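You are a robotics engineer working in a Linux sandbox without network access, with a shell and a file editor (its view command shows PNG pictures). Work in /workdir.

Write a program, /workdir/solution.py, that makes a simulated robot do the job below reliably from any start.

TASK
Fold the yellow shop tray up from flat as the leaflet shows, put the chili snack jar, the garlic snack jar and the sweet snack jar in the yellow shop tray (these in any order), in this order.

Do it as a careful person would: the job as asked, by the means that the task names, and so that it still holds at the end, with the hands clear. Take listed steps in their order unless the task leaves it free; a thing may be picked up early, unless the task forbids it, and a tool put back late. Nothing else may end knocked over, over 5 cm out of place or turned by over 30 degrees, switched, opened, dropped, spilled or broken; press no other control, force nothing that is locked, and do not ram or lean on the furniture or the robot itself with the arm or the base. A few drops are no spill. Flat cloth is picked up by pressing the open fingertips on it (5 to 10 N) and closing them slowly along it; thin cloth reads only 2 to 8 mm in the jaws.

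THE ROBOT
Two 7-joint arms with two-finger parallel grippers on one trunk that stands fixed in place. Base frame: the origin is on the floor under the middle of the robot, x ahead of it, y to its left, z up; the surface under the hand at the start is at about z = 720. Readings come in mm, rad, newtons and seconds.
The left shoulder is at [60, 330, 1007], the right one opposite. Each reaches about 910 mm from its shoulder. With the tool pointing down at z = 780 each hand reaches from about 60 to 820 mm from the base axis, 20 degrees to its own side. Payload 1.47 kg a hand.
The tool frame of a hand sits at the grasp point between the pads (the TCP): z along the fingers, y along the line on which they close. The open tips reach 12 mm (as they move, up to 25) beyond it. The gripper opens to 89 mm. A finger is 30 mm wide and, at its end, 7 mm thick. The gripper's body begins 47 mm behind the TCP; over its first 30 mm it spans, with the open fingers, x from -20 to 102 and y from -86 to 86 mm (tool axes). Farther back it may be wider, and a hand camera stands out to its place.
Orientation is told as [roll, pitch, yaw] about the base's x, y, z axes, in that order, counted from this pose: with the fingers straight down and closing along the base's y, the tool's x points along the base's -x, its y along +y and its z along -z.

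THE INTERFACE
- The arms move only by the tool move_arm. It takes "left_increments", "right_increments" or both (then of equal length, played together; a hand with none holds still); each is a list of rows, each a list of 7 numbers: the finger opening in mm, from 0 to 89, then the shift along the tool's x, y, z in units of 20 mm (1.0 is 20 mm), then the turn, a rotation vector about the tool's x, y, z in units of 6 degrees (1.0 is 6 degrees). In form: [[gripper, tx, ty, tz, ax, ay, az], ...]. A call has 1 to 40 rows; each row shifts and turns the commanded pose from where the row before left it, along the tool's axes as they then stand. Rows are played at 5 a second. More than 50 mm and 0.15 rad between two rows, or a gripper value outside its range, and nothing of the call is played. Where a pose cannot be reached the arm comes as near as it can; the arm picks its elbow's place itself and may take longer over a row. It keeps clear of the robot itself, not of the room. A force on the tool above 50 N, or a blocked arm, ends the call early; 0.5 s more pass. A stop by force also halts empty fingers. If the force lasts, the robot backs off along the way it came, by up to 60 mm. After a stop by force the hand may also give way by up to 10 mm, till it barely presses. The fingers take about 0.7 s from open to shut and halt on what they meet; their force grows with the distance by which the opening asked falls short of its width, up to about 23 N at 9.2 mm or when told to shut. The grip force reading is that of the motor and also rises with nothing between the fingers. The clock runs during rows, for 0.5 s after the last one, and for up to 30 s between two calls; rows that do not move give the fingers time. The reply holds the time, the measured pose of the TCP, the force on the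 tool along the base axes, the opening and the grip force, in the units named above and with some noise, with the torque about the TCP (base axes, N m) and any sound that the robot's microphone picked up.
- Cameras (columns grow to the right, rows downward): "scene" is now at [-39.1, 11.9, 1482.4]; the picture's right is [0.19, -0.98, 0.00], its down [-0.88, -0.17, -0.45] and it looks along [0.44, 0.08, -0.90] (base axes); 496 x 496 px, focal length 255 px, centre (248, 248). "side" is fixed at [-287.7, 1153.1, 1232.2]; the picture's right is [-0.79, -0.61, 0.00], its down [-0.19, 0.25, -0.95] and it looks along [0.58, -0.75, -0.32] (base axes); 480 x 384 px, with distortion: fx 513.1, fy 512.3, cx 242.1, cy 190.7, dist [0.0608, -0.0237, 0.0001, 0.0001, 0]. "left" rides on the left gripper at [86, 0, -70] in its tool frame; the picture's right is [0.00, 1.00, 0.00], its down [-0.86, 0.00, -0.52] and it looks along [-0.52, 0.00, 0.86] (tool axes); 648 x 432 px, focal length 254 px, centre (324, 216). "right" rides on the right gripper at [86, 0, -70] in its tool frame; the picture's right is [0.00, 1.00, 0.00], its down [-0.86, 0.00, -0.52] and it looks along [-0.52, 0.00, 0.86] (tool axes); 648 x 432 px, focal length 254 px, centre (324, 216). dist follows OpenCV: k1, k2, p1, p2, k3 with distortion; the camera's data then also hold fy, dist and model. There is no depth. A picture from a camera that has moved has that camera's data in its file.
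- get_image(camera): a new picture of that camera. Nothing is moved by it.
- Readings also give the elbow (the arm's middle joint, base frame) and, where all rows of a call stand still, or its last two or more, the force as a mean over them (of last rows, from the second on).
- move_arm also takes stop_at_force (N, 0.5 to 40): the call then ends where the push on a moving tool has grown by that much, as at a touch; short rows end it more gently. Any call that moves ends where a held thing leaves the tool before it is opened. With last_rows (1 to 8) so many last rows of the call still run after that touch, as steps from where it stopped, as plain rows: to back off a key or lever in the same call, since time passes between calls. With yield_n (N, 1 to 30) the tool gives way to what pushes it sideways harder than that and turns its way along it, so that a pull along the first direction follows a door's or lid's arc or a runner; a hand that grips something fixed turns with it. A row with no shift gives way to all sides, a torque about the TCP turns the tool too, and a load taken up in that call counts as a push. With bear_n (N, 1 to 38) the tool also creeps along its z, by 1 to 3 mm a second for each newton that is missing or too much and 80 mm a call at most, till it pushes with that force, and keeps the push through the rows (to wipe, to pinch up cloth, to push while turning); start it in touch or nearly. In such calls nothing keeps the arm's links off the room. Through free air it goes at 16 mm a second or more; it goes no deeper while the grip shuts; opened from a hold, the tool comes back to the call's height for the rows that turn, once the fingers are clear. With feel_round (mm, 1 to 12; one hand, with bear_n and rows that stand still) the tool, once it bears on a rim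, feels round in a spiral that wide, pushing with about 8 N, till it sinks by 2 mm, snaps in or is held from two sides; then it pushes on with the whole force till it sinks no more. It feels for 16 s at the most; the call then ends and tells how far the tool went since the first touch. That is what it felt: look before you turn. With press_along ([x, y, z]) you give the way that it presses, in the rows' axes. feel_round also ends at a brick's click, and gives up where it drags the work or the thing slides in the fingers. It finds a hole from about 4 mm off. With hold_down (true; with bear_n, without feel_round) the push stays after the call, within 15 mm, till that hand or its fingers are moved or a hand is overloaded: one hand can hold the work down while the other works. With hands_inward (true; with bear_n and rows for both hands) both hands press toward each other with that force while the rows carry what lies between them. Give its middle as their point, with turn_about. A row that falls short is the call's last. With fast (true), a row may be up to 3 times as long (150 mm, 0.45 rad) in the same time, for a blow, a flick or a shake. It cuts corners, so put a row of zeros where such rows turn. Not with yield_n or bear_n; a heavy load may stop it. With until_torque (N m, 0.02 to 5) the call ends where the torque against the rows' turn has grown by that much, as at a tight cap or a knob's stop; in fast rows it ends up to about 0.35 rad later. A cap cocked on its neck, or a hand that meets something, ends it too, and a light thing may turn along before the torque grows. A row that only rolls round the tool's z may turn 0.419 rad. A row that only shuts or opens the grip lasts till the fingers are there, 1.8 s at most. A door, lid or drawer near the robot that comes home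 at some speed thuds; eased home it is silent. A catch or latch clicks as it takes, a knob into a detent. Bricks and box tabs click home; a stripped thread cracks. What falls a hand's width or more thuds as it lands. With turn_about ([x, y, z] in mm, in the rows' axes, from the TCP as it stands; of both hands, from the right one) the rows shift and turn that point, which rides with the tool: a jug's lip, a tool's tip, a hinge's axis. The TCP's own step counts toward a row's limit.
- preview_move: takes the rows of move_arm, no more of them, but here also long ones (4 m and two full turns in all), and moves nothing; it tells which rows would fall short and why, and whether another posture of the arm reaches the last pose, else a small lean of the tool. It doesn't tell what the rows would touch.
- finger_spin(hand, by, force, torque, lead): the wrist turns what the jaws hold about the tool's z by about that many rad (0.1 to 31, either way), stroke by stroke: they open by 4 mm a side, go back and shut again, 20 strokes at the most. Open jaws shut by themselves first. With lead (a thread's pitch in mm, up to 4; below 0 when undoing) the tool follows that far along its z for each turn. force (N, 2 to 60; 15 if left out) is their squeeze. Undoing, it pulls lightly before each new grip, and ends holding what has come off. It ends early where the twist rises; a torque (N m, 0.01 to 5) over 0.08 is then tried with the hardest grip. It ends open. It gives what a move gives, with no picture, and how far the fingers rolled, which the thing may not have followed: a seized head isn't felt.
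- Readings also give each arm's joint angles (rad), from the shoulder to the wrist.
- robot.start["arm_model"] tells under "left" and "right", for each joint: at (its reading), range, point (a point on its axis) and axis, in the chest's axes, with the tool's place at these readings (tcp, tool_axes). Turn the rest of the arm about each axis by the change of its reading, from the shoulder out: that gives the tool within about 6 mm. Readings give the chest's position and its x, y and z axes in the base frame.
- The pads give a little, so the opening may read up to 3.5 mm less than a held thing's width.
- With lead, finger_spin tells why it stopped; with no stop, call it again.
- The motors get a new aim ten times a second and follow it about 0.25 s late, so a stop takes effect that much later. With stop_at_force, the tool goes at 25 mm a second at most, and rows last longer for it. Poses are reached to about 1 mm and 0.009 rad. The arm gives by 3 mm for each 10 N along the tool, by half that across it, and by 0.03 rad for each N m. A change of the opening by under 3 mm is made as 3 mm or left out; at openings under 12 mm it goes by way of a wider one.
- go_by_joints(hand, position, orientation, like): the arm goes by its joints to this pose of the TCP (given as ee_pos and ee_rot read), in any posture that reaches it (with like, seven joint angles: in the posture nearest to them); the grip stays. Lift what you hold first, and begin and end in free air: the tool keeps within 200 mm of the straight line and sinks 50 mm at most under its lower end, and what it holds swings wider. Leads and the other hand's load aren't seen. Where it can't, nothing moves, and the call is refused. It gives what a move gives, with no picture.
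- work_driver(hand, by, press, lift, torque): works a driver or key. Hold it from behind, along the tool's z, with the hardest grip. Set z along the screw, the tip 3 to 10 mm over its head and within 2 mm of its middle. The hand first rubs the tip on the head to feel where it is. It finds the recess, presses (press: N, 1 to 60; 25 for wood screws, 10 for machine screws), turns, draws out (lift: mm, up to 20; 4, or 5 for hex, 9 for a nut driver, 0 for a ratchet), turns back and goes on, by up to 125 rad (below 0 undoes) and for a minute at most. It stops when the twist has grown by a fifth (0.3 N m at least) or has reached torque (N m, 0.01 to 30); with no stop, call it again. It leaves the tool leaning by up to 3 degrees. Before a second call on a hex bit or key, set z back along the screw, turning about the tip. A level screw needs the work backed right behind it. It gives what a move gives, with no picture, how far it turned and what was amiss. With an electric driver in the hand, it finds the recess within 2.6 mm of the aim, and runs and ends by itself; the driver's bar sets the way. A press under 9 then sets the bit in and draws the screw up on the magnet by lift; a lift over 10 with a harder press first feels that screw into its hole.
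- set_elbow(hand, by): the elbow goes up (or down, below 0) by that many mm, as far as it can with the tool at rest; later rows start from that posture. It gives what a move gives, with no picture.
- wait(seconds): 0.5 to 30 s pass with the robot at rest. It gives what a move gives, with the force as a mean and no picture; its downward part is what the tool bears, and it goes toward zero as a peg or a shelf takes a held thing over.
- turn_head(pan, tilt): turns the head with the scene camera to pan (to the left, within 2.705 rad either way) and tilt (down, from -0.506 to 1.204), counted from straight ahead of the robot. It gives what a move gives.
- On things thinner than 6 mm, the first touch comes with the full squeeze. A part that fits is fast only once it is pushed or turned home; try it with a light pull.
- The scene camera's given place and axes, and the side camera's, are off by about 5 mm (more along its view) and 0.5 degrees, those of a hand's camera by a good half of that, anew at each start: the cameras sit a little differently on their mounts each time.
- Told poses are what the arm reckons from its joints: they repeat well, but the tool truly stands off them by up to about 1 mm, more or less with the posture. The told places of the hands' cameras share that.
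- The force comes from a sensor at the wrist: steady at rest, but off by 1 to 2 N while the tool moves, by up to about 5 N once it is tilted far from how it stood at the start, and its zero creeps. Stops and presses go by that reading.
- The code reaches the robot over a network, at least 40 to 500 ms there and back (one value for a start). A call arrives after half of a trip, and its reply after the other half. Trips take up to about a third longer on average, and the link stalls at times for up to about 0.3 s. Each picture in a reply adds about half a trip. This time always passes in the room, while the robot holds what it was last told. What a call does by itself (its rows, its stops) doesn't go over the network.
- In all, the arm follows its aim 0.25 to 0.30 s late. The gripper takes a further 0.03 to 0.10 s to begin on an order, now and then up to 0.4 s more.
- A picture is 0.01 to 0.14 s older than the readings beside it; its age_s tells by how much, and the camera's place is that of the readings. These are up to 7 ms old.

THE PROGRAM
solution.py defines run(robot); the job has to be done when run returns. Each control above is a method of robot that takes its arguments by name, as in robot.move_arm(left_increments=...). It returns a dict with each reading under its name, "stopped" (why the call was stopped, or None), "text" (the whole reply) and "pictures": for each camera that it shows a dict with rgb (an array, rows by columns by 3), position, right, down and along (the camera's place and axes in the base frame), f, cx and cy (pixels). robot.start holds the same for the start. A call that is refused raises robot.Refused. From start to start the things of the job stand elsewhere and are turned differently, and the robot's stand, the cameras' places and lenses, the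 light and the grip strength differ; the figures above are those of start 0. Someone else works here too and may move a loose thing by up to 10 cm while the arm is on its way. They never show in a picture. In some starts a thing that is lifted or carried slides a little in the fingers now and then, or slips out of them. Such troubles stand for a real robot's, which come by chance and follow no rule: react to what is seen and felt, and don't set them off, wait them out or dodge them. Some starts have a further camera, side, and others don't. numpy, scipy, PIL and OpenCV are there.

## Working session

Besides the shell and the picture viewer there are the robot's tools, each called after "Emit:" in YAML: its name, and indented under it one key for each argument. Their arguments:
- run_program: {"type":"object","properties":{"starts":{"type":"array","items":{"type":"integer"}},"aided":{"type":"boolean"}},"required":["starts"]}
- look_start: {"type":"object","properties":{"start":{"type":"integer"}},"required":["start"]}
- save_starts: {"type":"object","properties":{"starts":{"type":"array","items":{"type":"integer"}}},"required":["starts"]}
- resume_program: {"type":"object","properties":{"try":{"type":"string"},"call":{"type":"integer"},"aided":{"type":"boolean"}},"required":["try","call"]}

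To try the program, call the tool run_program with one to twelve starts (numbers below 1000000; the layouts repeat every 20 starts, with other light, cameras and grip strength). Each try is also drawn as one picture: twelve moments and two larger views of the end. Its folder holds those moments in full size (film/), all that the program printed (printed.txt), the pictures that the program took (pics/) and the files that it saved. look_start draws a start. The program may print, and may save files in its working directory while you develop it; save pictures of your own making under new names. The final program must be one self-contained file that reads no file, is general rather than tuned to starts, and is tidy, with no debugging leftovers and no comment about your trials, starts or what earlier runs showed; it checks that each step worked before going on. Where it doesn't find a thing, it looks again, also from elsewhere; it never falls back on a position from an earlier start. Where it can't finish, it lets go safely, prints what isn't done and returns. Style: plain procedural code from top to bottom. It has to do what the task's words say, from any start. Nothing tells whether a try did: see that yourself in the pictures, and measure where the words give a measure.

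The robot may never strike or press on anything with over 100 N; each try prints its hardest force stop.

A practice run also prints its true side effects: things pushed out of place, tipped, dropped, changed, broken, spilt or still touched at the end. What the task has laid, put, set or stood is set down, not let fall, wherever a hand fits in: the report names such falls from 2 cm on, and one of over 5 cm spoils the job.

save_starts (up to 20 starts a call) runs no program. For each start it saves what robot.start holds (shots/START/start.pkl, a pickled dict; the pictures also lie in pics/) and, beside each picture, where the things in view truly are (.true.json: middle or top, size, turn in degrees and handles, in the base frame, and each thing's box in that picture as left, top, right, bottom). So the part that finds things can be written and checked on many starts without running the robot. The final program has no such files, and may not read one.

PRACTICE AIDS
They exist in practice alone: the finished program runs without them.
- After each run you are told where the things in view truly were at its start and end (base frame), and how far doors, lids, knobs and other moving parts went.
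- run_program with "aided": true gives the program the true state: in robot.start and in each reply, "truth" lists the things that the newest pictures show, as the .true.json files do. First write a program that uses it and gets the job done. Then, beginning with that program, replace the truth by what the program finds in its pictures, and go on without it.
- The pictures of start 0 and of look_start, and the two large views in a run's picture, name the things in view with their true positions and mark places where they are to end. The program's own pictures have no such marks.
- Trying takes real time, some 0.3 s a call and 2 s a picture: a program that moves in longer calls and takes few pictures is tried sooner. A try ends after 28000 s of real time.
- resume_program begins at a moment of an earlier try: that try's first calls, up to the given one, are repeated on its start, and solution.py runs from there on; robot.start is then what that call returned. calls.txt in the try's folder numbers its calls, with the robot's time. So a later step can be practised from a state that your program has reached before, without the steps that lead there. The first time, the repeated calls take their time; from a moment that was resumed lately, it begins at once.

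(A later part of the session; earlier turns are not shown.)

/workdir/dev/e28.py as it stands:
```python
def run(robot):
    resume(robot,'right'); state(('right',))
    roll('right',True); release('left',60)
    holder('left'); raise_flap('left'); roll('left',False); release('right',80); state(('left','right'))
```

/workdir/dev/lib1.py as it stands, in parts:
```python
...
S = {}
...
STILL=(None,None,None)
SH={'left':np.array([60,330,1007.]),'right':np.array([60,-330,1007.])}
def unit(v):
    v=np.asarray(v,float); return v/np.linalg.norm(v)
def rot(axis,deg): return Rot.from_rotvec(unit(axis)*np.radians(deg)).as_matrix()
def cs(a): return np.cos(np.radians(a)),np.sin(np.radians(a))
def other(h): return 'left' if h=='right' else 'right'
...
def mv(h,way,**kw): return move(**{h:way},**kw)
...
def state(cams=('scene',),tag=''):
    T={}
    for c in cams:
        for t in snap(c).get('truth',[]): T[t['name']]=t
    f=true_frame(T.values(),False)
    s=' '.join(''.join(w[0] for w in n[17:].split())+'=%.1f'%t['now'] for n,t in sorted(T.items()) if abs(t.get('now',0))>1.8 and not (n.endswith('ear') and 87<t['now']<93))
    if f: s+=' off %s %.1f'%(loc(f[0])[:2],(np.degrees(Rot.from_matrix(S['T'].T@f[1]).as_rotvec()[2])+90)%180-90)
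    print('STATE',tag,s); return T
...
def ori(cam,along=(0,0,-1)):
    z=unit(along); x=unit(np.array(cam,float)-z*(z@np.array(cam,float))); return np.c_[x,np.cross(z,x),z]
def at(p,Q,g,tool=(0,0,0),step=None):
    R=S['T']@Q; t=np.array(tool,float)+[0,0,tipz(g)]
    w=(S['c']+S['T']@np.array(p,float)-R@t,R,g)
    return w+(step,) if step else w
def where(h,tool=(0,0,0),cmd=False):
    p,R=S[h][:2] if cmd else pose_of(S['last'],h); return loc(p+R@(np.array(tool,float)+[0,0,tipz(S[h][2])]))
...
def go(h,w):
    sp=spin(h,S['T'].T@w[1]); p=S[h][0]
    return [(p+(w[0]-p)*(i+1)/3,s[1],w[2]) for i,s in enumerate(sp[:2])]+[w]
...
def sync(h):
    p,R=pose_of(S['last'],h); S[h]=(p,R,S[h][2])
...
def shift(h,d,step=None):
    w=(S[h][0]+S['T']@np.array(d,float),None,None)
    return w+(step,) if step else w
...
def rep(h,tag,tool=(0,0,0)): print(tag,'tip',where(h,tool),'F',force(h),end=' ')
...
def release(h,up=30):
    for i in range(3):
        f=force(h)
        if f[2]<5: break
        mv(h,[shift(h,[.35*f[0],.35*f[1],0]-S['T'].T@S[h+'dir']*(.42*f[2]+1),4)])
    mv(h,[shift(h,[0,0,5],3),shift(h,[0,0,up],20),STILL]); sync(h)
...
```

Emit:
resume_program:
  try: "031_start1"
  call: 104
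  aided: true

```text
start 1: the program ran to its end; ended at 355 s after 102 calls; force stops 0; side effects: none; picture: runs/035_start1/film.png
truly, at the start (base frame, mm): yellow shop tray middle [503.0, 183.0, 721.0], turned -84.0 degrees; chili snack jar middle [553.0, -129.0, 758.0], turned -83.0 degrees; yellow shop tray inside top [507.0, 183.0, 723.0], turned -84.0 degrees; garlic snack jar middle [466.0, -139.0, 758.0], turned -83.0 degrees; sweet snack jar middle [378.0, -150.0, 758.0], turned -83.0 degrees; jar board middle [466.0, -139.0, 726.0], turned -83.0 degrees; yellow shop tray right inner wall middle [522.0, -11.0, 721.0], turned to -0.0 degrees (shut 90.0, open 0.0); yellow shop tray right wall top middle [519.0, 19.0, 721.0], turned to -0.0 degrees (shut 90.0, open 0.0); yellow shop tray front wall middle [421.0, 175.0, 721.0], turned to -0.0 degrees (shut 90.0, open 0.0); yellow shop tray right front ear middle [435.0, 46.0, 721.0], turned to 0.0 degrees (shut 90.0, open 0.0); yellow shop tray left front ear middle [409.0, 304.0, 721.0], turned to -0.0 degrees (shut 90.0, open 0.0); yellow shop tray right outer wall middle [516.0, 48.0, 721.0], turned to 0.0 degrees (shut 90.0, open 0.0); yellow shop tray left outer wall middle [490.0, 317.0, 721.0], turned to 0.0 degrees (shut 90.0, open 0.0); yellow shop tray left wall top middle [487.0, 347.0, 721.0], turned to -0.0 degrees (shut 90.0, open 0.0); yellow shop tray back wall middle [586.0, 191.0, 721.0], turned to -0.0 degrees (shut 90.0, open 0.0); yellow shop tray left inner wall middle [485.0, 376.0, 721.0], turned to -0.0 degrees (shut 90.0, open 0.0)
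truly, at the end (base frame, mm): yellow shop tray middle [416.0, 200.0, 721.0], turned -84.0 degrees; chili snack jar middle [553.0, -129.0, 758.0], turned -83.0 degrees; yellow shop tray inside top [419.0, 200.0, 723.0], turned -84.0 degrees; garlic snack jar middle [466.0, -139.0, 758.0], turned -83.0 degrees; sweet snack jar middle [378.0, -150.0, 758.0], turned -83.0 degrees; yellow shop tray left inner wall middle [403.0, 316.0, 779.0], turned to 65.8 degrees (shut 90.0, open 0.0); yellow shop tray left wall top middle [400.0, 340.0, 766.0], turned to 41.8 degrees (shut 90.0, open 0.0); yellow shop tray left back ear middle [439.0, 309.0, 750.0], turned to 87.4 degrees (shut 90.0, open 0.0); yellow shop tray left front ear middle [368.0, 301.0, 751.0], turned to 88.0 degrees (shut 90.0, open 0.0); yellow shop tray left outer wall middle [402.0, 324.0, 742.0], turned to 51.2 degrees (shut 90.0, open 0.0); yellow shop tray right inner wall middle [430.0, 71.0, 778.0], turned to 70.5 degrees (shut 90.0, open 0.0); yellow shop tray right front ear middle [391.0, 86.0, 750.0], turned to 78.8 degrees (shut 90.0, open 0.0); yellow shop tray right back ear middle [463.0, 99.0, 750.0], turned to 88.4 degrees (shut 90.0, open 0.0); yellow shop tray front wall middle [355.0, 193.0, 748.0], turned to 80.2 degrees (shut 90.0, open 0.0); yellow shop tray right wall top middle [432.0, 51.0, 760.0], turned to 32.5 degrees (shut 90.0, open 0.0); yellow shop tray right outer wall middle [430.0, 72.0, 739.0], turned to 40.8 degrees (shut 90.0, open 0.0)
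truly, parts that move: yellow shop tray right inner wall turns from 90 (shut) to 0 (open) degrees: -0 at the start, -0 to 119.9 on the way, 70.5 at the end; yellow shop tray right wall top turns from 90 (shut) to 0 (open) degrees: -0 at the start, -0 to 62.1 on the way, 32.5 at the end; yellow shop tray front wall turns from 90 (shut) to 0 (open) degrees: -0 at the start, -0 to 90.7 on the way, 80.2 at the end; yellow shop tray right front ear turns from 90 (shut) to 0 (open) degrees: 0 at the start, -0.9 to 164.4 on the way, 78.8 at the end; yellow shop tray left front ear turns from 90 (shut) to 0 (open) degrees: -0 at the start, -0.9 to 162.6 on the way, 88 at the end; yellow shop tray right outer wall turns from 90 (shut) to 0 (open) degrees: 0 at the start, 0 to 93.9 on the way, 40.8 at the end; yellow shop tray left outer wall turns from 90 (shut) to 0 (open) degrees: 0 at the start, 0 to 91.6 on the way, 51.2 at the end; yellow shop tray left wall top turns from 90 (shut) to 0 (open) degrees: -0 at the start, -0 to 76.4 on the way, 41.8 at the end
94.2  0.4  8.3] F [-1.9 -0.2  0.2] 36.5 0.9 STATE  fw=83.3 lbe=89.1 lfe=89.6 liw=74.1 low=88.0 lwt=76.4 rbe=88.4 rfe=78.7 riw=91.0 row=33.7 rwt=33.0 off [0.  0.3] -0.0
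29 tip [96.4  0.4  7.7] F [-2.  -0.3  0.2] 28.5 1.9 STATE  fw=83.2 lbe=89.2 lfe=89.5 liw=82.6 low=88.4 lwt=75.8 rbe=88.4 rfe=78.7 riw=91.0 row=33.7 rwt=33.0 off [0.  0.3] -0.0
23 tip [99.4  0.5  6.6] F [1.1 1.2 0. ] 21.5 2.4 STATE  fw=83.2 lbe=89.3 lfe=89.5 liw=100.5 low=89.0 lwt=65.5 rbe=88.4 rfe=78.7 riw=90.9 row=33.6 rwt=33.0 off [0.  0.3] -0.0
  NOTE 336.6 ['stopped in row 2 (left hand): the held thing left the tool; the commanded pose is now the measured one']
19 tip [100.7  -0.7   8.5] F [ 0.5 -0.2 -1. ] 18.8 1.5 STATE  fw=83.2 lbe=89.7 lfe=89.5 liw=102.7 low=89.4 lwt=65.6 rbe=88.4 rfe=78.7 riw=90.9 row=33.6 rwt=33.0 off [0.  0.3] -0.0
15 tip [102.9  -0.3   8.8] F [ 0.9 -2.2  0.1] 14.8 1.8 STATE  fw=83.2 lbe=89.5 lfe=89.5 liw=106.3 low=89.5 lwt=67.2 rbe=88.4 rfe=78.7 riw=90.9 row=33.6 rwt=33.1 off [0.  0.3] -0.0
11 tip [104.7  -0.2   8.9] F [ 1.2 -1.5  0.2] 10.5 2.7 STATE  fw=83.2 lbe=89.9 lfe=89.6 liw=110.9 low=90.0 lwt=67.8 rbe=88.4 rfe=78.8 riw=90.9 row=33.6 rwt=33.1 off [0.  0.3] -0.0
7 tip [105.1  -0.2   8.9] F [ 2.3 -1.3  0.1] 9.2 12.2 STATE  bw=82.4 fw=83.2 lbe=89.6 lfe=89.6 liw=112.1 low=90.0 lwt=67.8 rbe=88.4 rfe=78.8 riw=90.9 row=33.6 off [0.  0.2] -0.0
down tip [105.1  -0.2   8.9] F [3.6 0.3 4.7] 9.2 12.4 STATE  bw=82.4 fw=83.2 lbe=89.6 lfe=89.6 liw=112.1 low=90.0 lwt=67.9 rbe=88.4 rfe=78.8 riw=90.9 row=33.6 off [0.  0.2] -0.0
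down tip [105.1  -0.2   8.9] F [ 4.   2.4 10.1] 9.2 11.9 STATE  bw=82.5 fw=83.2 lbe=89.6 lfe=89.6 liw=112.0 low=90.0 lwt=68.0 rbe=88.4 rfe=78.8 riw=90.9 row=33.6 off [0.  0.2] -0.0
down tip [105.1  -0.3   8.8] F [ 4.3  4.4 15.1] 9.2 12.7 STATE  bw=82.5 fw=83.2 lbe=89.6 lfe=89.6 liw=111.6 low=90.0 lwt=68.4 rbe=88.4 rfe=78.8 riw=90.9 row=33.6 off [0.  0.2] -0.0
down tip [105.3  -0.9   6.5] F [ 4.7  4.3 15.8] 9.2 12.3 STATE  bw=82.6 fw=83.2 lbe=89.6 lfe=89.6 liw=110.9 low=90.0 lwt=69.1 rbe=88.4 rfe=78.8 riw=90.9 row=33.5 off [0.  0.2] -0.0
open tip [105.    0.1  89.5] F [0.  0.  0.1] 29.5 0.1 STATE  fw=82.8 lbe=87.4 lfe=88.0 liw=65.8 low=51.2 lwt=41.9 rbe=88.4 rfe=78.7 riw=90.6 row=33.5 rwt=33.2 off [0.4 0.7] 0.3
  NOTE 351.5 ['stopped in row 3 (right hand): the held thing left the tool; the commanded pose is now the measured one']
STATE  fw=80.2 lbe=87.4 lfe=88.0 liw=65.8 low=51.2 lwt=41.8 rbe=88.4 rfe=78.8 riw=70.5 row=40.8 rwt=32.5 off [-0.3  1.3] 0.1
```

```bash
cd /workdir && head -40 runs/035_start1/printed.txt
```

```text
STATE  bw=77.7 fw=76.1 lbe=88.2 lfe=90.9 rbe=91.1 off [0. 0.] 0.0
up tip [147.7  -1.2  96.5] F [1.6 0.4 0. ] 53.2 0.0 STATE  bw=77.6 fw=76.1 lbe=88.2 lfe=90.9 rbe=91.1 rfe=91.9 riw=5.5 row=86.3 rwt=6.2 off [0.1 0.1] -0.0
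160 tip [100.3  -0.6  65.4] F [1.1 1.1 2. ] 53.5 0.1 STATE  bw=77.6 fw=76.0 lbe=88.2 lfe=90.9 rbe=109.2 rfe=106.3 riw=12.6 row=93.9 rwt=60.4 off [0.1 0.1] -0.0
in tip [88.7 -0.7 36.5] F [0.6 1.  5.1] 43.2 1.6 STATE  bw=76.9 fw=75.9 lbe=88.2 lfe=90.9 rbe=99.1 rfe=98.6 riw=76.2 row=92.3 rwt=49.6 off [0.1 0.1] -0.0
free tip [89.2 -0.8 35.2] F [ 0.8 -0.7  4.3] 43.2 1.3 STATE  bw=76.9 fw=76.5 lbe=88.2 lfe=90.9 rbe=98.1 rfe=97.9 riw=77.2 row=92.1 rwt=51.1 off [0.1 0.1] -0.0
  NOTE 249.9 ['stopped in row 1 (right hand): the held thing left the tool; the commanded pose is now the measured one']
ears tip [-104.6   -0.3   54.7] F [ 0.1 -0.2  0.7] STATE  fw=77.1 lbe=88.1 lfe=90.9 rbe=91.1 rfe=91.8 riw=74.0 row=88.5 rwt=53.1 off [ 0.1 -0.1] -0.1
ears tip [-105.1    2.1   51.5] F [ 0.1 -0.   5.9] STATE  bw=87.5 fw=90.7 lbe=86.1 lfe=89.9 rbe=91.1 rfe=91.8 riw=73.8 row=88.5 rwt=53.1 off [ 0.1 -0.1] -0.1
braced tip [89.4 -0.4 34.8] F [ 0.5 -0.   1. ] 42.0 1.2 STATE  bw=87.5 fw=90.7 lbe=86.1 lfe=89.9 rbe=91.1 rfe=91.8 riw=73.8 row=88.5 rwt=53.1 off [ 0.1 -0.1] -0.1
low tip [92.4 -0.2 10.8] F [ 0.2 -0.   1.6] 35.5 0.5 STATE  bw=87.6 fw=90.6 lbe=86.0 lfe=89.9 rbe=91.1 rfe=91.8 riw=86.5 row=88.2 rwt=62.1 off [ 0.1 -0.1] -0.1
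29 tip [95.8 -0.3  9.8] F [2.4 0.1 0.2] 26.5 2.1 STATE  fw=90.4 lbe=86.3 lfe=90.2 rbe=91.1 rfe=91.8 riw=100.4 row=88.9 rwt=59.0 off [-0.9  0. ] -0.1
23 tip [97.2 -0.4 10.5] F [1.6 0.3 0.3] 22.5 2.5 STATE  fw=90.4 lbe=86.8 lfe=90.8 rbe=89.6 rfe=89.5 riw=105.7 row=88.8 rwt=58.6 off [-0.9  0. ] -0.1
19 tip [99.2 -0.5 11.1] F [ 1.3  0.3 -0.1] 18.0 1.6 STATE  fw=90.4 lbe=87.2 lfe=91.4 rbe=89.6 rfe=89.5 riw=110.5 row=89.4 rwt=58.5 off [-0.9  0. ] -0.1
15 tip [100.8  -0.7  11.3] F [0.4 0.5 0. ] 14.8 1.1 STATE  fw=90.5 lbe=87.3 lfe=91.5 rbe=89.6 rfe=89.5 riw=114.6 row=89.9 rwt=58.4 off [-1.  -0.2] -0.1
11 tip [103.1  -1.   11.2] F [0.4 0.3 0. ] 10.0 2.7 STATE  fw=90.5 lbe=87.3 lfe=91.6 rbe=90.0 rfe=90.0 riw=119.8 row=90.5 rwt=58.7 off [-1.  -0.2] -0.1
7 tip [103.5  -1.1  10.8] F [ 1.  -0.1 -0.4] 9.2 12.8 STATE  fw=90.5 lbe=87.3 lfe=91.7 rbe=89.9 rfe=89.9 riw=119.9 row=90.5 rwt=59.5 off [-1.  -0.2] -0.1
down tip [103.8  -0.7   8.9] F [1.  0.3 0.3] 9.2 13.3 STATE  fw=90.5 lbe=87.3 lfe=91.7 rbe=90.0 rfe=89.9 riw=119.5 row=90.5 rwt=60.0 off [-1.  -0.2] -0.1
down tip [103.7  -0.7   8.8] F [ 2.4 -1.3  3.9] 9.2 12.9 STATE  fw=90.5 lbe=87.3 lfe=91.7 rbe=90.0 rfe=89.9 riw=119.4 row=90.5 rwt=60.1 off [-1.  -0.2] -0.1
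down tip [103.7  -0.6   8.8] F [ 4.  -3.   7.6] 9.2 13.5 STATE  fw=90.5 lbe=87.3 lfe=91.7 rbe=90.0 rfe=90.0 riw=119.3 row=90.5 rwt=60.3 off [-1.  -0.2] -0.1
down tip [103.7  -0.6   8.8] F [ 5.2 -4.5 11.5] 9.2 13.0 STATE  fw=90.5 lbe=87.3 lfe=91.7 rbe=90.0 rfe=90.0 riw=119.2 row=90.5 rwt=60.4 off [-1.  -0.2] -0.1
open tip [104.2  -0.9  92. ] F [ 0.4 -0.1  0.2] 29.5 0.1 STATE  bw=87.7 lbe=85.7 lfe=89.2 rbe=88.8 rfe=89.0 riw=70.5 row=52.4 rwt=32.6 off [ 2.  -0.2] -0.1
press right [-63.9  19.7   4.7] [ 1.9 -1.2 28.7] 291.4 [  1. -14.  -4. 152.  -1.  42.   3.] [  58.   39.   -4.  100.    1.   41. -131.]
STATE  bw=81.4 fw=81.0 lbe=83.3 lfe=87.2 rbe=88.8 rfe=76.4 riw=90.3 row=40.1 rwt=30.2 off [-7.   1.5] 1.0
table tip [227.3 -30.5   0.6] F [-0.2  0.3  0.2] in tip [222.1 -30.5   2.6] F [ 4.5 -0.3  0. ] 
two tip [221.6  27.9   2.7] F [4.9 0.9 0.2] STATE  bw=81.7 fw=85.5 lbe=83.3 liw=2.4 low=3.2 lwt=2.8 rbe=88.8 rfe=79.4 riw=92.5 row=37.4 rwt=31.5 off [0. 0.] 0.0
70 tip [145.3   0.1  98.5] F [ 1.1  1.  -0.1] STATE  bw=81.9 fw=85.7 lbe=83.4 liw=8.4 low=62.5 lwt=9.3 rbe=88.6 rfe=79.4 riw=92.4 row=36.9 rwt=31.8 off [0.  0.2] -0.0
STATE  bw=81.4 fw=84.5 lfe=87.2 low=30.0 rbe=88.4 rfe=78.5 riw=91.5 row=34.7 rwt=32.6 off [0.  0.2] -0.0
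up tip [148.3  -0.1  95.9] F [0.8 0.4 0.4] 53.2 0.1 STATE  bw=80.6 fw=83.8 lbe=88.5 liw=5.7 low=85.7 lwt=6.4 rbe=88.4 rfe=78.4 riw=91.2 row=34.0 rwt=32.8 off [0.  0.2] -0.0
160 tip [100.7   0.1  64.2] F [ 0.9 -0.5  2.4] 53.5 0.1 STATE  fw=83.5 lbe=98.5 lfe=103.7 liw=11.7 low=91.6 lwt=64.6 rbe=88.4 rfe=78.6 riw=91.1 row=33.9 rwt=32.9 off [0.  0.3] -0.0
in tip [90.4 -0.3 33.8] F [-0.8  0.8  4.1] 43.2 1.5 STATE  fw=83.4 lbe=95.1 lfe=91.0 liw=54.3 low=90.5 lwt=75.0 rbe=88.4 rfe=78.7 riw=91.0 row=33.8 rwt=32.9 off [0.  0.3] -0.0
  CLOSE 6
low tip [94.2  0.4  8.3] F [-1.9 -0.2  0.2] 36.5 0.9 STATE  fw=83.3 lbe=89.1 lfe=89.6 liw=74.1 low=88.0 lwt=76.4 rbe=88.4 rfe=78.7 riw=91.0 row=33.7 rwt=33.0 off [0.  0.3] -0.0
29 tip [96.4  0.4  7.7] F [-2.  -0.3  0.2] 28.5 1.9 STATE  fw=83.2 lbe=89.2 lfe=89.5 liw=82.6 low=88.4 lwt=75.8 rbe=88.4 rfe=78.7 riw=91.0 row=33.7 rwt=33.0 off [0.  0.3] -0.0
23 tip [99.4  0.5  6.6] F [1.1 1.2 0. ] 21.5 2.4 STATE  fw=83.2 lbe=89.3 lfe=89.5 liw=100.5 low=89.0 lwt=65.5 rbe=88.4 rfe=78.7 riw=90.9 row=33.6 rwt=33.0 off [0.  0.3] -0.0
  NOTE 336.6 ['stopped in row 2 (left hand): the held thing left the tool; the commanded pose is now the measured one']
19 tip [100.7  -0.7   8.5] F [ 0.5 -0.2 -1. ] 18.8 1.5 STATE  fw=83.2 lbe=89.7 lfe=89.5 liw=102.7 low=89.4 lwt=65.6 rbe=88.4 rfe=78.7 riw=90.9 row=33.6 rwt=33.0 off [0.  0.3] -0.0
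15 tip [102.9  -0.3   8.8] F [ 0.9 -2.2  0.1] 14.8 1.8 STATE  fw=83.2 lbe=89.5 lfe=89.5 liw=106.3 low=89.5 lwt=67.2 rbe=88.4 rfe=78.7 riw=90.9 row=33.6 rwt=33.1 off [0.  0.3] -0.0
11 tip [104.7  -0.2   8.9] F [ 1.2 -1.5  0.2] 10.5 2.7 STATE  fw=83.2 lbe=89.9 lfe=89.6 liw=110.9 low=90.0 lwt=67.8 rbe=88.4 rfe=78.8 riw=90.9 row=33.6 rwt=33.1 off [0.  0.3] -0.0
7 tip [105.1  -0.2   8.9] F [ 2.3 -1.3  0.1] 9.2 12.2 STATE  bw=82.4 fw=83.2 lbe=89.6 lfe=89.6 liw=112.1 low=90.0 lwt=67.8 rbe=88.4 rfe=78.8 riw=90.9 row=33.6 off [0.  0.2] -0.0
down tip [105.1  -0.2   8.9] F [3.6 0.3 4.7] 9.2 12.4 STATE  bw=82.4 fw=83.2 lbe=89.6 lfe=89.6 liw=112.1 low=90.0 lwt=67.9 rbe=88.4 rfe=78.8 riw=90.9 row=33.6 off [0.  0.2] -0.0
```

```bash
cd /workdir && cat >> dev/lib1.py <<'EOF'
def brace(h,u=-105,N=16):
    Q=ori(-X)
    mv(h,[at([-120,0,125],ori(Y),30)]); mv(h,go(h,at([u,0,115],Q,89))+[at([u,0,60],Q,89),STILL]); sync(h)
    mv(h,[shift(h,[0,0,-14],1.5)],stop_at_force=3); w=where(h)[2]
    mv(h,[at([u,0,w-1.5-(w-50)*t],Q,89-19*t) for t in np.linspace(0,1,7)]+[STILL]*2); rep(h,'ears'); state((h,))
    d=SH[h]-S[h][0]; d[2]=0; d=unit(0.38*unit(d)-Z); S[h+'dir']=d
    mv(h,[STILL]*5,bear_n=N,hold_down=True,press_along=list(map(float,S[h][1].T@d))); rep(h,'ears'); sync(h); state((h,))
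def roll(h,prop,v=0):
    Q=ori(-Y); g=54; o=other(h)
    def A(u,w,g,t=0,st=8): return at([u,v,w],rot(Y,t)@Q,g,(0,g/2,0),step=st)
    def P(c,r,a): return A(c[0]+r*cs(a)[0]+13,c[1]+r*cs(a)[1]-7,g)
    def st(t): rep(h,t,(0,S['last'][h+'_width']/2,0)); print(S['last'][h+'_width'],S['last'][h+'_gripper_force'],end=' '); state((h,))
    mv(h,go(h,A(232,120,0,0,25))+[A(232,35,0,0,20)])
    mv(h,[A(108+102*cs(a)[0]+20,102*cs(a)[1]-6,0) for a in (35,45,55,65)]+[P((108,1.5),102,75),P((108,1.5),102,90)]); st('up')
    mv(h,[A(105,90,50,5),A(95,84,46,10),A(86,76,42,15),A(81,66,38,20),A(82,58,34,20,4)]); st(170)
    mv(h,[A(82,47,30,20,3)]); st('in')
    if prop: release(o,80); st('free'); brace(o); st('braced')
    mv(h,[A(86,43,27,20,3)]); st('a')
    mv(h,[A(89.5,35,22,20,3),STILL,STILL]); st('b')
    mv(h,[A(84,27,27,10,3),A(78,17,32,0,3),A(80,11,29,0,3)]); st('low')
    mv(h,[A(84,9,26,0,2),A(87,8,23,0,2),A(91,8,19,0,2),A(94,8,16,0,2),A(96,8,13,0,2)]); st('near')
    for u in (97,98,99,100,101,102,103):
        r=mv(h,[A(u,8,13,0,.25)]); st(u)
        if 'click' in r['text']: break
    mv(h,[A(90,8,30),STILL,STILL,A(90,90,30,0,20)]); st('open')
    if 'click' not in r['text']: raise SystemExit
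EOF
python3 - <<'EOF'
import re
s=open('/workdir/dev/lib1.py').read()
s=s.replace("if abs(t.get('now',0))>1.8)","if abs(t.get('now',0))>1.8 and not (n.endswith('ear') and 87<t['now']<93))")
open('/workdir/dev/lib1.py','w').write(s)
EOF
python3 -c "
exec(open('dev/lib1.py').read()); Q=ori(-Y); print(Q, rot(Y,20)@Q)"
cat dev/lib1.py dev/e28.py > solution.py
```

```text
[[-0. -1.  0.]
 [-1.  0.  0.]
 [ 0.  0. -1.]] [[ 0.  -0.9 -0.3]
 [-1.   0.   0. ]
 [ 0.   0.3 -0.9]]
```

Emit:
resume_program:
  try: "031_start1"
  call: 104
  aided: true

```text
start 1: the program ran to its end; ended at 282 s after 47 calls; force stops 0; side effects: shop tray left front ear is still touched; shop tray left back ear is still touched; picture: runs/036_start1/film.png
truly, at the start (base frame, mm): yellow shop tray middle [503.0, 183.0, 721.0], turned -84.0 degrees; chili snack jar middle [553.0, -129.0, 758.0], turned -83.0 degrees; yellow shop tray inside top [507.0, 183.0, 723.0], turned -84.0 degrees; garlic snack jar middle [466.0, -139.0, 758.0], turned -83.0 degrees; sweet snack jar middle [378.0, -150.0, 758.0], turned -83.0 degrees; jar board middle [466.0, -139.0, 726.0], turned -83.0 degrees; yellow shop tray right inner wall middle [522.0, -11.0, 721.0], turned to -0.0 degrees (shut 90.0, open 0.0); yellow shop tray right wall top middle [519.0, 19.0, 721.0], turned to -0.0 degrees (shut 90.0, open 0.0); yellow shop tray front wall middle [421.0, 175.0, 721.0], turned to -0.0 degrees (shut 90.0, open 0.0); yellow shop tray right front ear middle [435.0, 46.0, 721.0], turned to 0.0 degrees (shut 90.0, open 0.0); yellow shop tray left front ear middle [409.0, 304.0, 721.0], turned to -0.0 degrees (shut 90.0, open 0.0); yellow shop tray right outer wall middle [516.0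, 48.0, 721.0], turned to 0.0 degrees (shut 90.0, open 0.0); yellow shop tray left outer wall middle [490.0, 317.0, 721.0], turned to 0.0 degrees (shut 90.0, open 0.0); yellow shop tray left wall top middle [487.0, 347.0, 721.0], turned to -0.0 degrees (shut 90.0, open 0.0); yellow shop tray back wall middle [586.0, 191.0, 721.0], turned to -0.0 degrees (shut 90.0, open 0.0); yellow shop tray left inner wall middle [485.0, 376.0, 721.0], turned to -0.0 degrees (shut 90.0, open 0.0)
truly, at the end (base frame, mm): yellow shop tray middle [418.0, 206.0, 722.0], turned -85.0 degrees; chili snack jar middle [553.0, -129.0, 758.0], turned -83.0 degrees; yellow shop tray inside top [422.0, 207.0, 723.0], turned -85.0 degrees; garlic snack jar middle [466.0, -139.0, 758.0], turned -83.0 degrees; sweet snack jar middle [378.0, -150.0, 758.0], turned -83.0 degrees; yellow shop tray left back ear middle [440.0, 314.0, 746.0], turned to 88.8 degrees (shut 90.0, open 0.0); yellow shop tray left front ear middle [378.0, 307.0, 746.0], turned to 91.8 degrees (shut 90.0, open 0.0); yellow shop tray right wall top middle [427.0, 100.0, 777.0], turned to 54.8 degrees (shut 90.0, open 0.0); yellow shop tray left outer wall middle [406.0, 341.0, 722.0], turned to 0.6 degrees (shut 90.0, open 0.0); yellow shop tray right inner wall middle [426.0, 115.0, 756.0], turned to 97.6 degrees (shut 90.0, open 0.0); yellow shop tray right outer wall middle [427.0, 98.0, 748.0], turned to 88.6 degrees (shut 90.0, open 0.0); yellow shop tray left wall top middle [404.0, 371.0, 722.0], turned to -0.0 degrees (shut 90.0, open 0.0); yellow shop tray right back ear middle [458.0, 104.0, 746.0], turned to 89.7 degrees (shut 90.0, open 0.0); yellow shop tray right front ear middle [396.0, 99.0, 746.0], turned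 to 89.7 degrees (shut 90.0, open 0.0); yellow shop tray left inner wall middle [401.0, 400.0, 722.0], turned to -0.0 degrees (shut 90.0, open 0.0); yellow shop tray back wall middle [473.0, 211.0, 748.0], turned to 91.8 degrees (shut 90.0, open 0.0)
truly, parts that move: yellow shop tray right inner wall turns from 90 (shut) to 0 (open) degrees: -0 at the start, -0 to 114.5 on the way, 97.6 at the end; yellow shop tray right wall top turns from 90 (shut) to 0 (open) degrees: -0 at the start, -0 to 66.8 on the way, 54.8 at the end; yellow shop tray front wall turns from 90 (shut) to 0 (open) degrees: -0 at the start, -0 to 91.9 on the way, 91.7 at the end; yellow shop tray right front ear turns from 90 (shut) to 0 (open) degrees: 0 at the start, 0 to 105.9 on the way, 89.7 at the end; yellow shop tray left front ear turns from 90 (shut) to 0 (open) degrees: -0 at the start, -0 to 91.8 on the way, 91.8 at the end; yellow shop tray right outer wall turns from 90 (shut) to 0 (open) degrees: 0 at the start, 0 to 93.7 on the way, 88.6 at the end; yellow shop tray left outer wall turns from 90 (shut) to 0 (open) degrees: 0 at the start, 0 to 0.6 on the way, 0.6 at the end; yellow shop tray left wall top turns from 90 (shut) to 0 (open) degrees: -0 at the start, -0 to -0 on the way, -0 at the end
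0.] -0.0
up tip [121.   -0.7  96.4] F [ 1.6  0.5 -0.1] 53.2 0.0 STATE  bw=77.6 fw=76.1 riw=5.6 row=86.1 rwt=6.5 off [0.  0.2] -0.0
170 tip [79.7 -0.1 61.5] F [-0.2  0.6  4.1] 34.5 1.5 STATE  bw=77.5 fw=76.4 rfe=105.0 riw=13.7 row=93.1 rwt=64.2 off [0.  0.2] -0.0
in tip [79.2 -0.3 52.6] F [ 0.4 -0.7  7.6] 30.0 1.7 STATE  bw=77.5 fw=76.9 rfe=105.8 riw=42.0 row=93.7 rwt=60.0 off [0.  0.2] -0.0
free tip [80.2 -0.1 51. ] F [ 1.2 -0.6  6.2] 30.0 0.6 STATE  bw=77.5 fw=77.0 rfe=103.4 riw=49.2 row=93.2 rwt=58.5 off [0.  0.2] -0.0
ears tip [-105.2    2.2   51.4] F [-0.3 -0.4  6.4] STATE  fw=89.8 rbe=93.3 rfe=93.4 riw=47.6 row=90.6 rwt=61.9 off [0.1 0.2] -0.0
ears tip [-104.8    0.4   48.8] F [-0.9 -1.7 16.8] STATE  fw=91.9 riw=47.5 row=90.5 rwt=61.9 off [0.1 0.2] -0.0
braced tip [80.6 -0.1 50.8] F [1.  0.6 2.6] 30.0 1.2 STATE  fw=91.9 riw=47.5 row=90.5 rwt=61.9 off [0.1 0.2] -0.0
  NOTE 258.9 ['stopped in row 2 (right hand): the held thing left the tool; the commanded pose is now the measured one']
a tip [84.4 -0.  46.1] F [-0.4 -0.3  4.1] 27.2 1.7 STATE  fw=91.7 riw=61.3 row=90.1 rwt=63.7 off [0.  0.5] 0.2
  NOTE 262.0 ['stopped in row 5 (right hand): the held thing left the tool; the commanded pose is now the measured one']
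b tip [88.   0.9 36.3] F [-1.4 -0.2  3.1] 23.5 1.1 STATE  bw=91.6 riw=81.9 row=89.9 rwt=66.8 off [0.1 0.3] 0.2
low tip [82.6  1.6 11.4] F [ 1.8 -0.2  3. ] 27.2 1.5 STATE  bw=91.6 riw=92.8 row=89.9 rwt=65.4 off [0.1 0.3] 0.2
near tip [96.3  0.5  7.3] F [ 0.8 -1.1  0.1] 13.2 1.5 STATE  fw=91.7 riw=109.8 row=90.3 rwt=65.6 off [0.  0.5] 0.2
97 tip [97.2  0.9  7.5] F [-1.1  0.3 -0.4] 12.8 0.9 STATE  bw=91.6 riw=110.6 row=90.3 rwt=65.6 off [0.1 0.3] 0.2
98 tip [98.5  0.7  7.2] F [-1.1  0.5 -0.2] 12.8 0.8 STATE  fw=91.7 riw=111.9 row=90.3 rwt=65.6 off [0.  0.5] 0.2
99 tip [99.3  0.8  7.3] F [-1.  -1.  -0.2] 12.8 0.8 STATE  bw=91.6 riw=113.0 row=90.3 rwt=65.6 off [0.1 0.3] 0.2
100 tip [100.3   1.2   7.4] F [-0.7  0.6 -0.3] 12.8 0.2 STATE  bw=91.6 riw=114.3 row=90.3 rwt=65.5 off [0.1 0.3] 0.2
101 tip [100.6   0.9   7.6] F [-2.1  0.8 -0.9] 12.8 0.7 STATE  bw=91.6 riw=114.4 row=90.3 rwt=65.4 off [0.  0.1] -0.0
102 tip [100.9   0.4   8.1] F [-3.2  1.2 -0.7] 13.2 1.7 STATE  bw=91.6 riw=114.4 row=90.3 rwt=65.4 off [0.2 0. ] -0.1
103 tip [101.1   0.4   8.2] F [-3.5  0.3 -0.7] 13.2 2.7 STATE  bw=91.6 riw=114.5 row=90.2 rwt=65.4 off [0.7 0.2] -0.3
open tip [90.7  0.7 89.7] F [ 0.7 -0.5  0. ] 30.0 0.1 STATE  bw=91.8 riw=97.8 row=88.6 rwt=54.8 off [1.  0.2] -0.3
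```

```bash
cd /workdir && head -30 runs/036_start1/printed.txt
```

```text
STATE  bw=77.7 fw=76.1 row=30.3 off [ 0. -0.] -0.0
up tip [121.   -0.7  96.4] F [ 1.6  0.5 -0.1] 53.2 0.0 STATE  bw=77.6 fw=76.1 riw=5.6 row=86.1 rwt=6.5 off [0.  0.2] -0.0
170 tip [79.7 -0.1 61.5] F [-0.2  0.6  4.1] 34.5 1.5 STATE  bw=77.5 fw=76.4 rfe=105.0 riw=13.7 row=93.1 rwt=64.2 off [0.  0.2] -0.0
in tip [79.2 -0.3 52.6] F [ 0.4 -0.7  7.6] 30.0 1.7 STATE  bw=77.5 fw=76.9 rfe=105.8 riw=42.0 row=93.7 rwt=60.0 off [0.  0.2] -0.0
free tip [80.2 -0.1 51. ] F [ 1.2 -0.6  6.2] 30.0 0.6 STATE  bw=77.5 fw=77.0 rfe=103.4 riw=49.2 row=93.2 rwt=58.5 off [0.  0.2] -0.0
ears tip [-105.2    2.2   51.4] F [-0.3 -0.4  6.4] STATE  fw=89.8 rbe=93.3 rfe=93.4 riw=47.6 row=90.6 rwt=61.9 off [0.1 0.2] -0.0
ears tip [-104.8    0.4   48.8] F [-0.9 -1.7 16.8] STATE  fw=91.9 riw=47.5 row=90.5 rwt=61.9 off [0.1 0.2] -0.0
braced tip [80.6 -0.1 50.8] F [1.  0.6 2.6] 30.0 1.2 STATE  fw=91.9 riw=47.5 row=90.5 rwt=61.9 off [0.1 0.2] -0.0
  NOTE 258.9 ['stopped in row 2 (right hand): the held thing left the tool; the commanded pose is now the measured one']
a tip [84.4 -0.  46.1] F [-0.4 -0.3  4.1] 27.2 1.7 STATE  fw=91.7 riw=61.3 row=90.1 rwt=63.7 off [0.  0.5] 0.2
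  NOTE 262.0 ['stopped in row 5 (right hand): the held thing left the tool; the commanded pose is now the measured one']
b tip [88.   0.9 36.3] F [-1.4 -0.2  3.1] 23.5 1.1 STATE  bw=91.6 riw=81.9 row=89.9 rwt=66.8 off [0.1 0.3] 0.2
low tip [82.6  1.6 11.4] F [ 1.8 -0.2  3. ] 27.2 1.5 STATE  bw=91.6 riw=92.8 row=89.9 rwt=65.4 off [0.1 0.3] 0.2
near tip [96.3  0.5  7.3] F [ 0.8 -1.1  0.1] 13.2 1.5 STATE  fw=91.7 riw=109.8 row=90.3 rwt=65.6 off [0.  0.5] 0.2
97 tip [97.2  0.9  7.5] F [-1.1  0.3 -0.4] 12.8 0.9 STATE  bw=91.6 riw=110.6 row=90.3 rwt=65.6 off [0.1 0.3] 0.2
98 tip [98.5  0.7  7.2] F [-1.1  0.5 -0.2] 12.8 0.8 STATE  fw=91.7 riw=111.9 row=90.3 rwt=65.6 off [0.  0.5] 0.2
99 tip [99.3  0.8  7.3] F [-1.  -1.  -0.2] 12.8 0.8 STATE  bw=91.6 riw=113.0 row=90.3 rwt=65.6 off [0.1 0.3] 0.2
100 tip [100.3   1.2   7.4] F [-0.7  0.6 -0.3] 12.8 0.2 STATE  bw=91.6 riw=114.3 row=90.3 rwt=65.5 off [0.1 0.3] 0.2
101 tip [100.6   0.9   7.6] F [-2.1  0.8 -0.9] 12.8 0.7 STATE  bw=91.6 riw=114.4 row=90.3 rwt=65.4 off [0.  0.1] -0.0
102 tip [100.9   0.4   8.1] F [-3.2  1.2 -0.7] 13.2 1.7 STATE  bw=91.6 riw=114.4 row=90.3 rwt=65.4 off [0.2 0. ] -0.1
103 tip [101.1   0.4   8.2] F [-3.5  0.3 -0.7] 13.2 2.7 STATE  bw=91.6 riw=114.5 row=90.2 rwt=65.4 off [0.7 0.2] -0.3
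open tip [90.7  0.7 89.7] F [ 0.7 -0.5  0. ] 30.0 0.1 STATE  bw=91.8 riw=97.8 row=88.6 rwt=54.8 off [1.  0.2] -0.3
```

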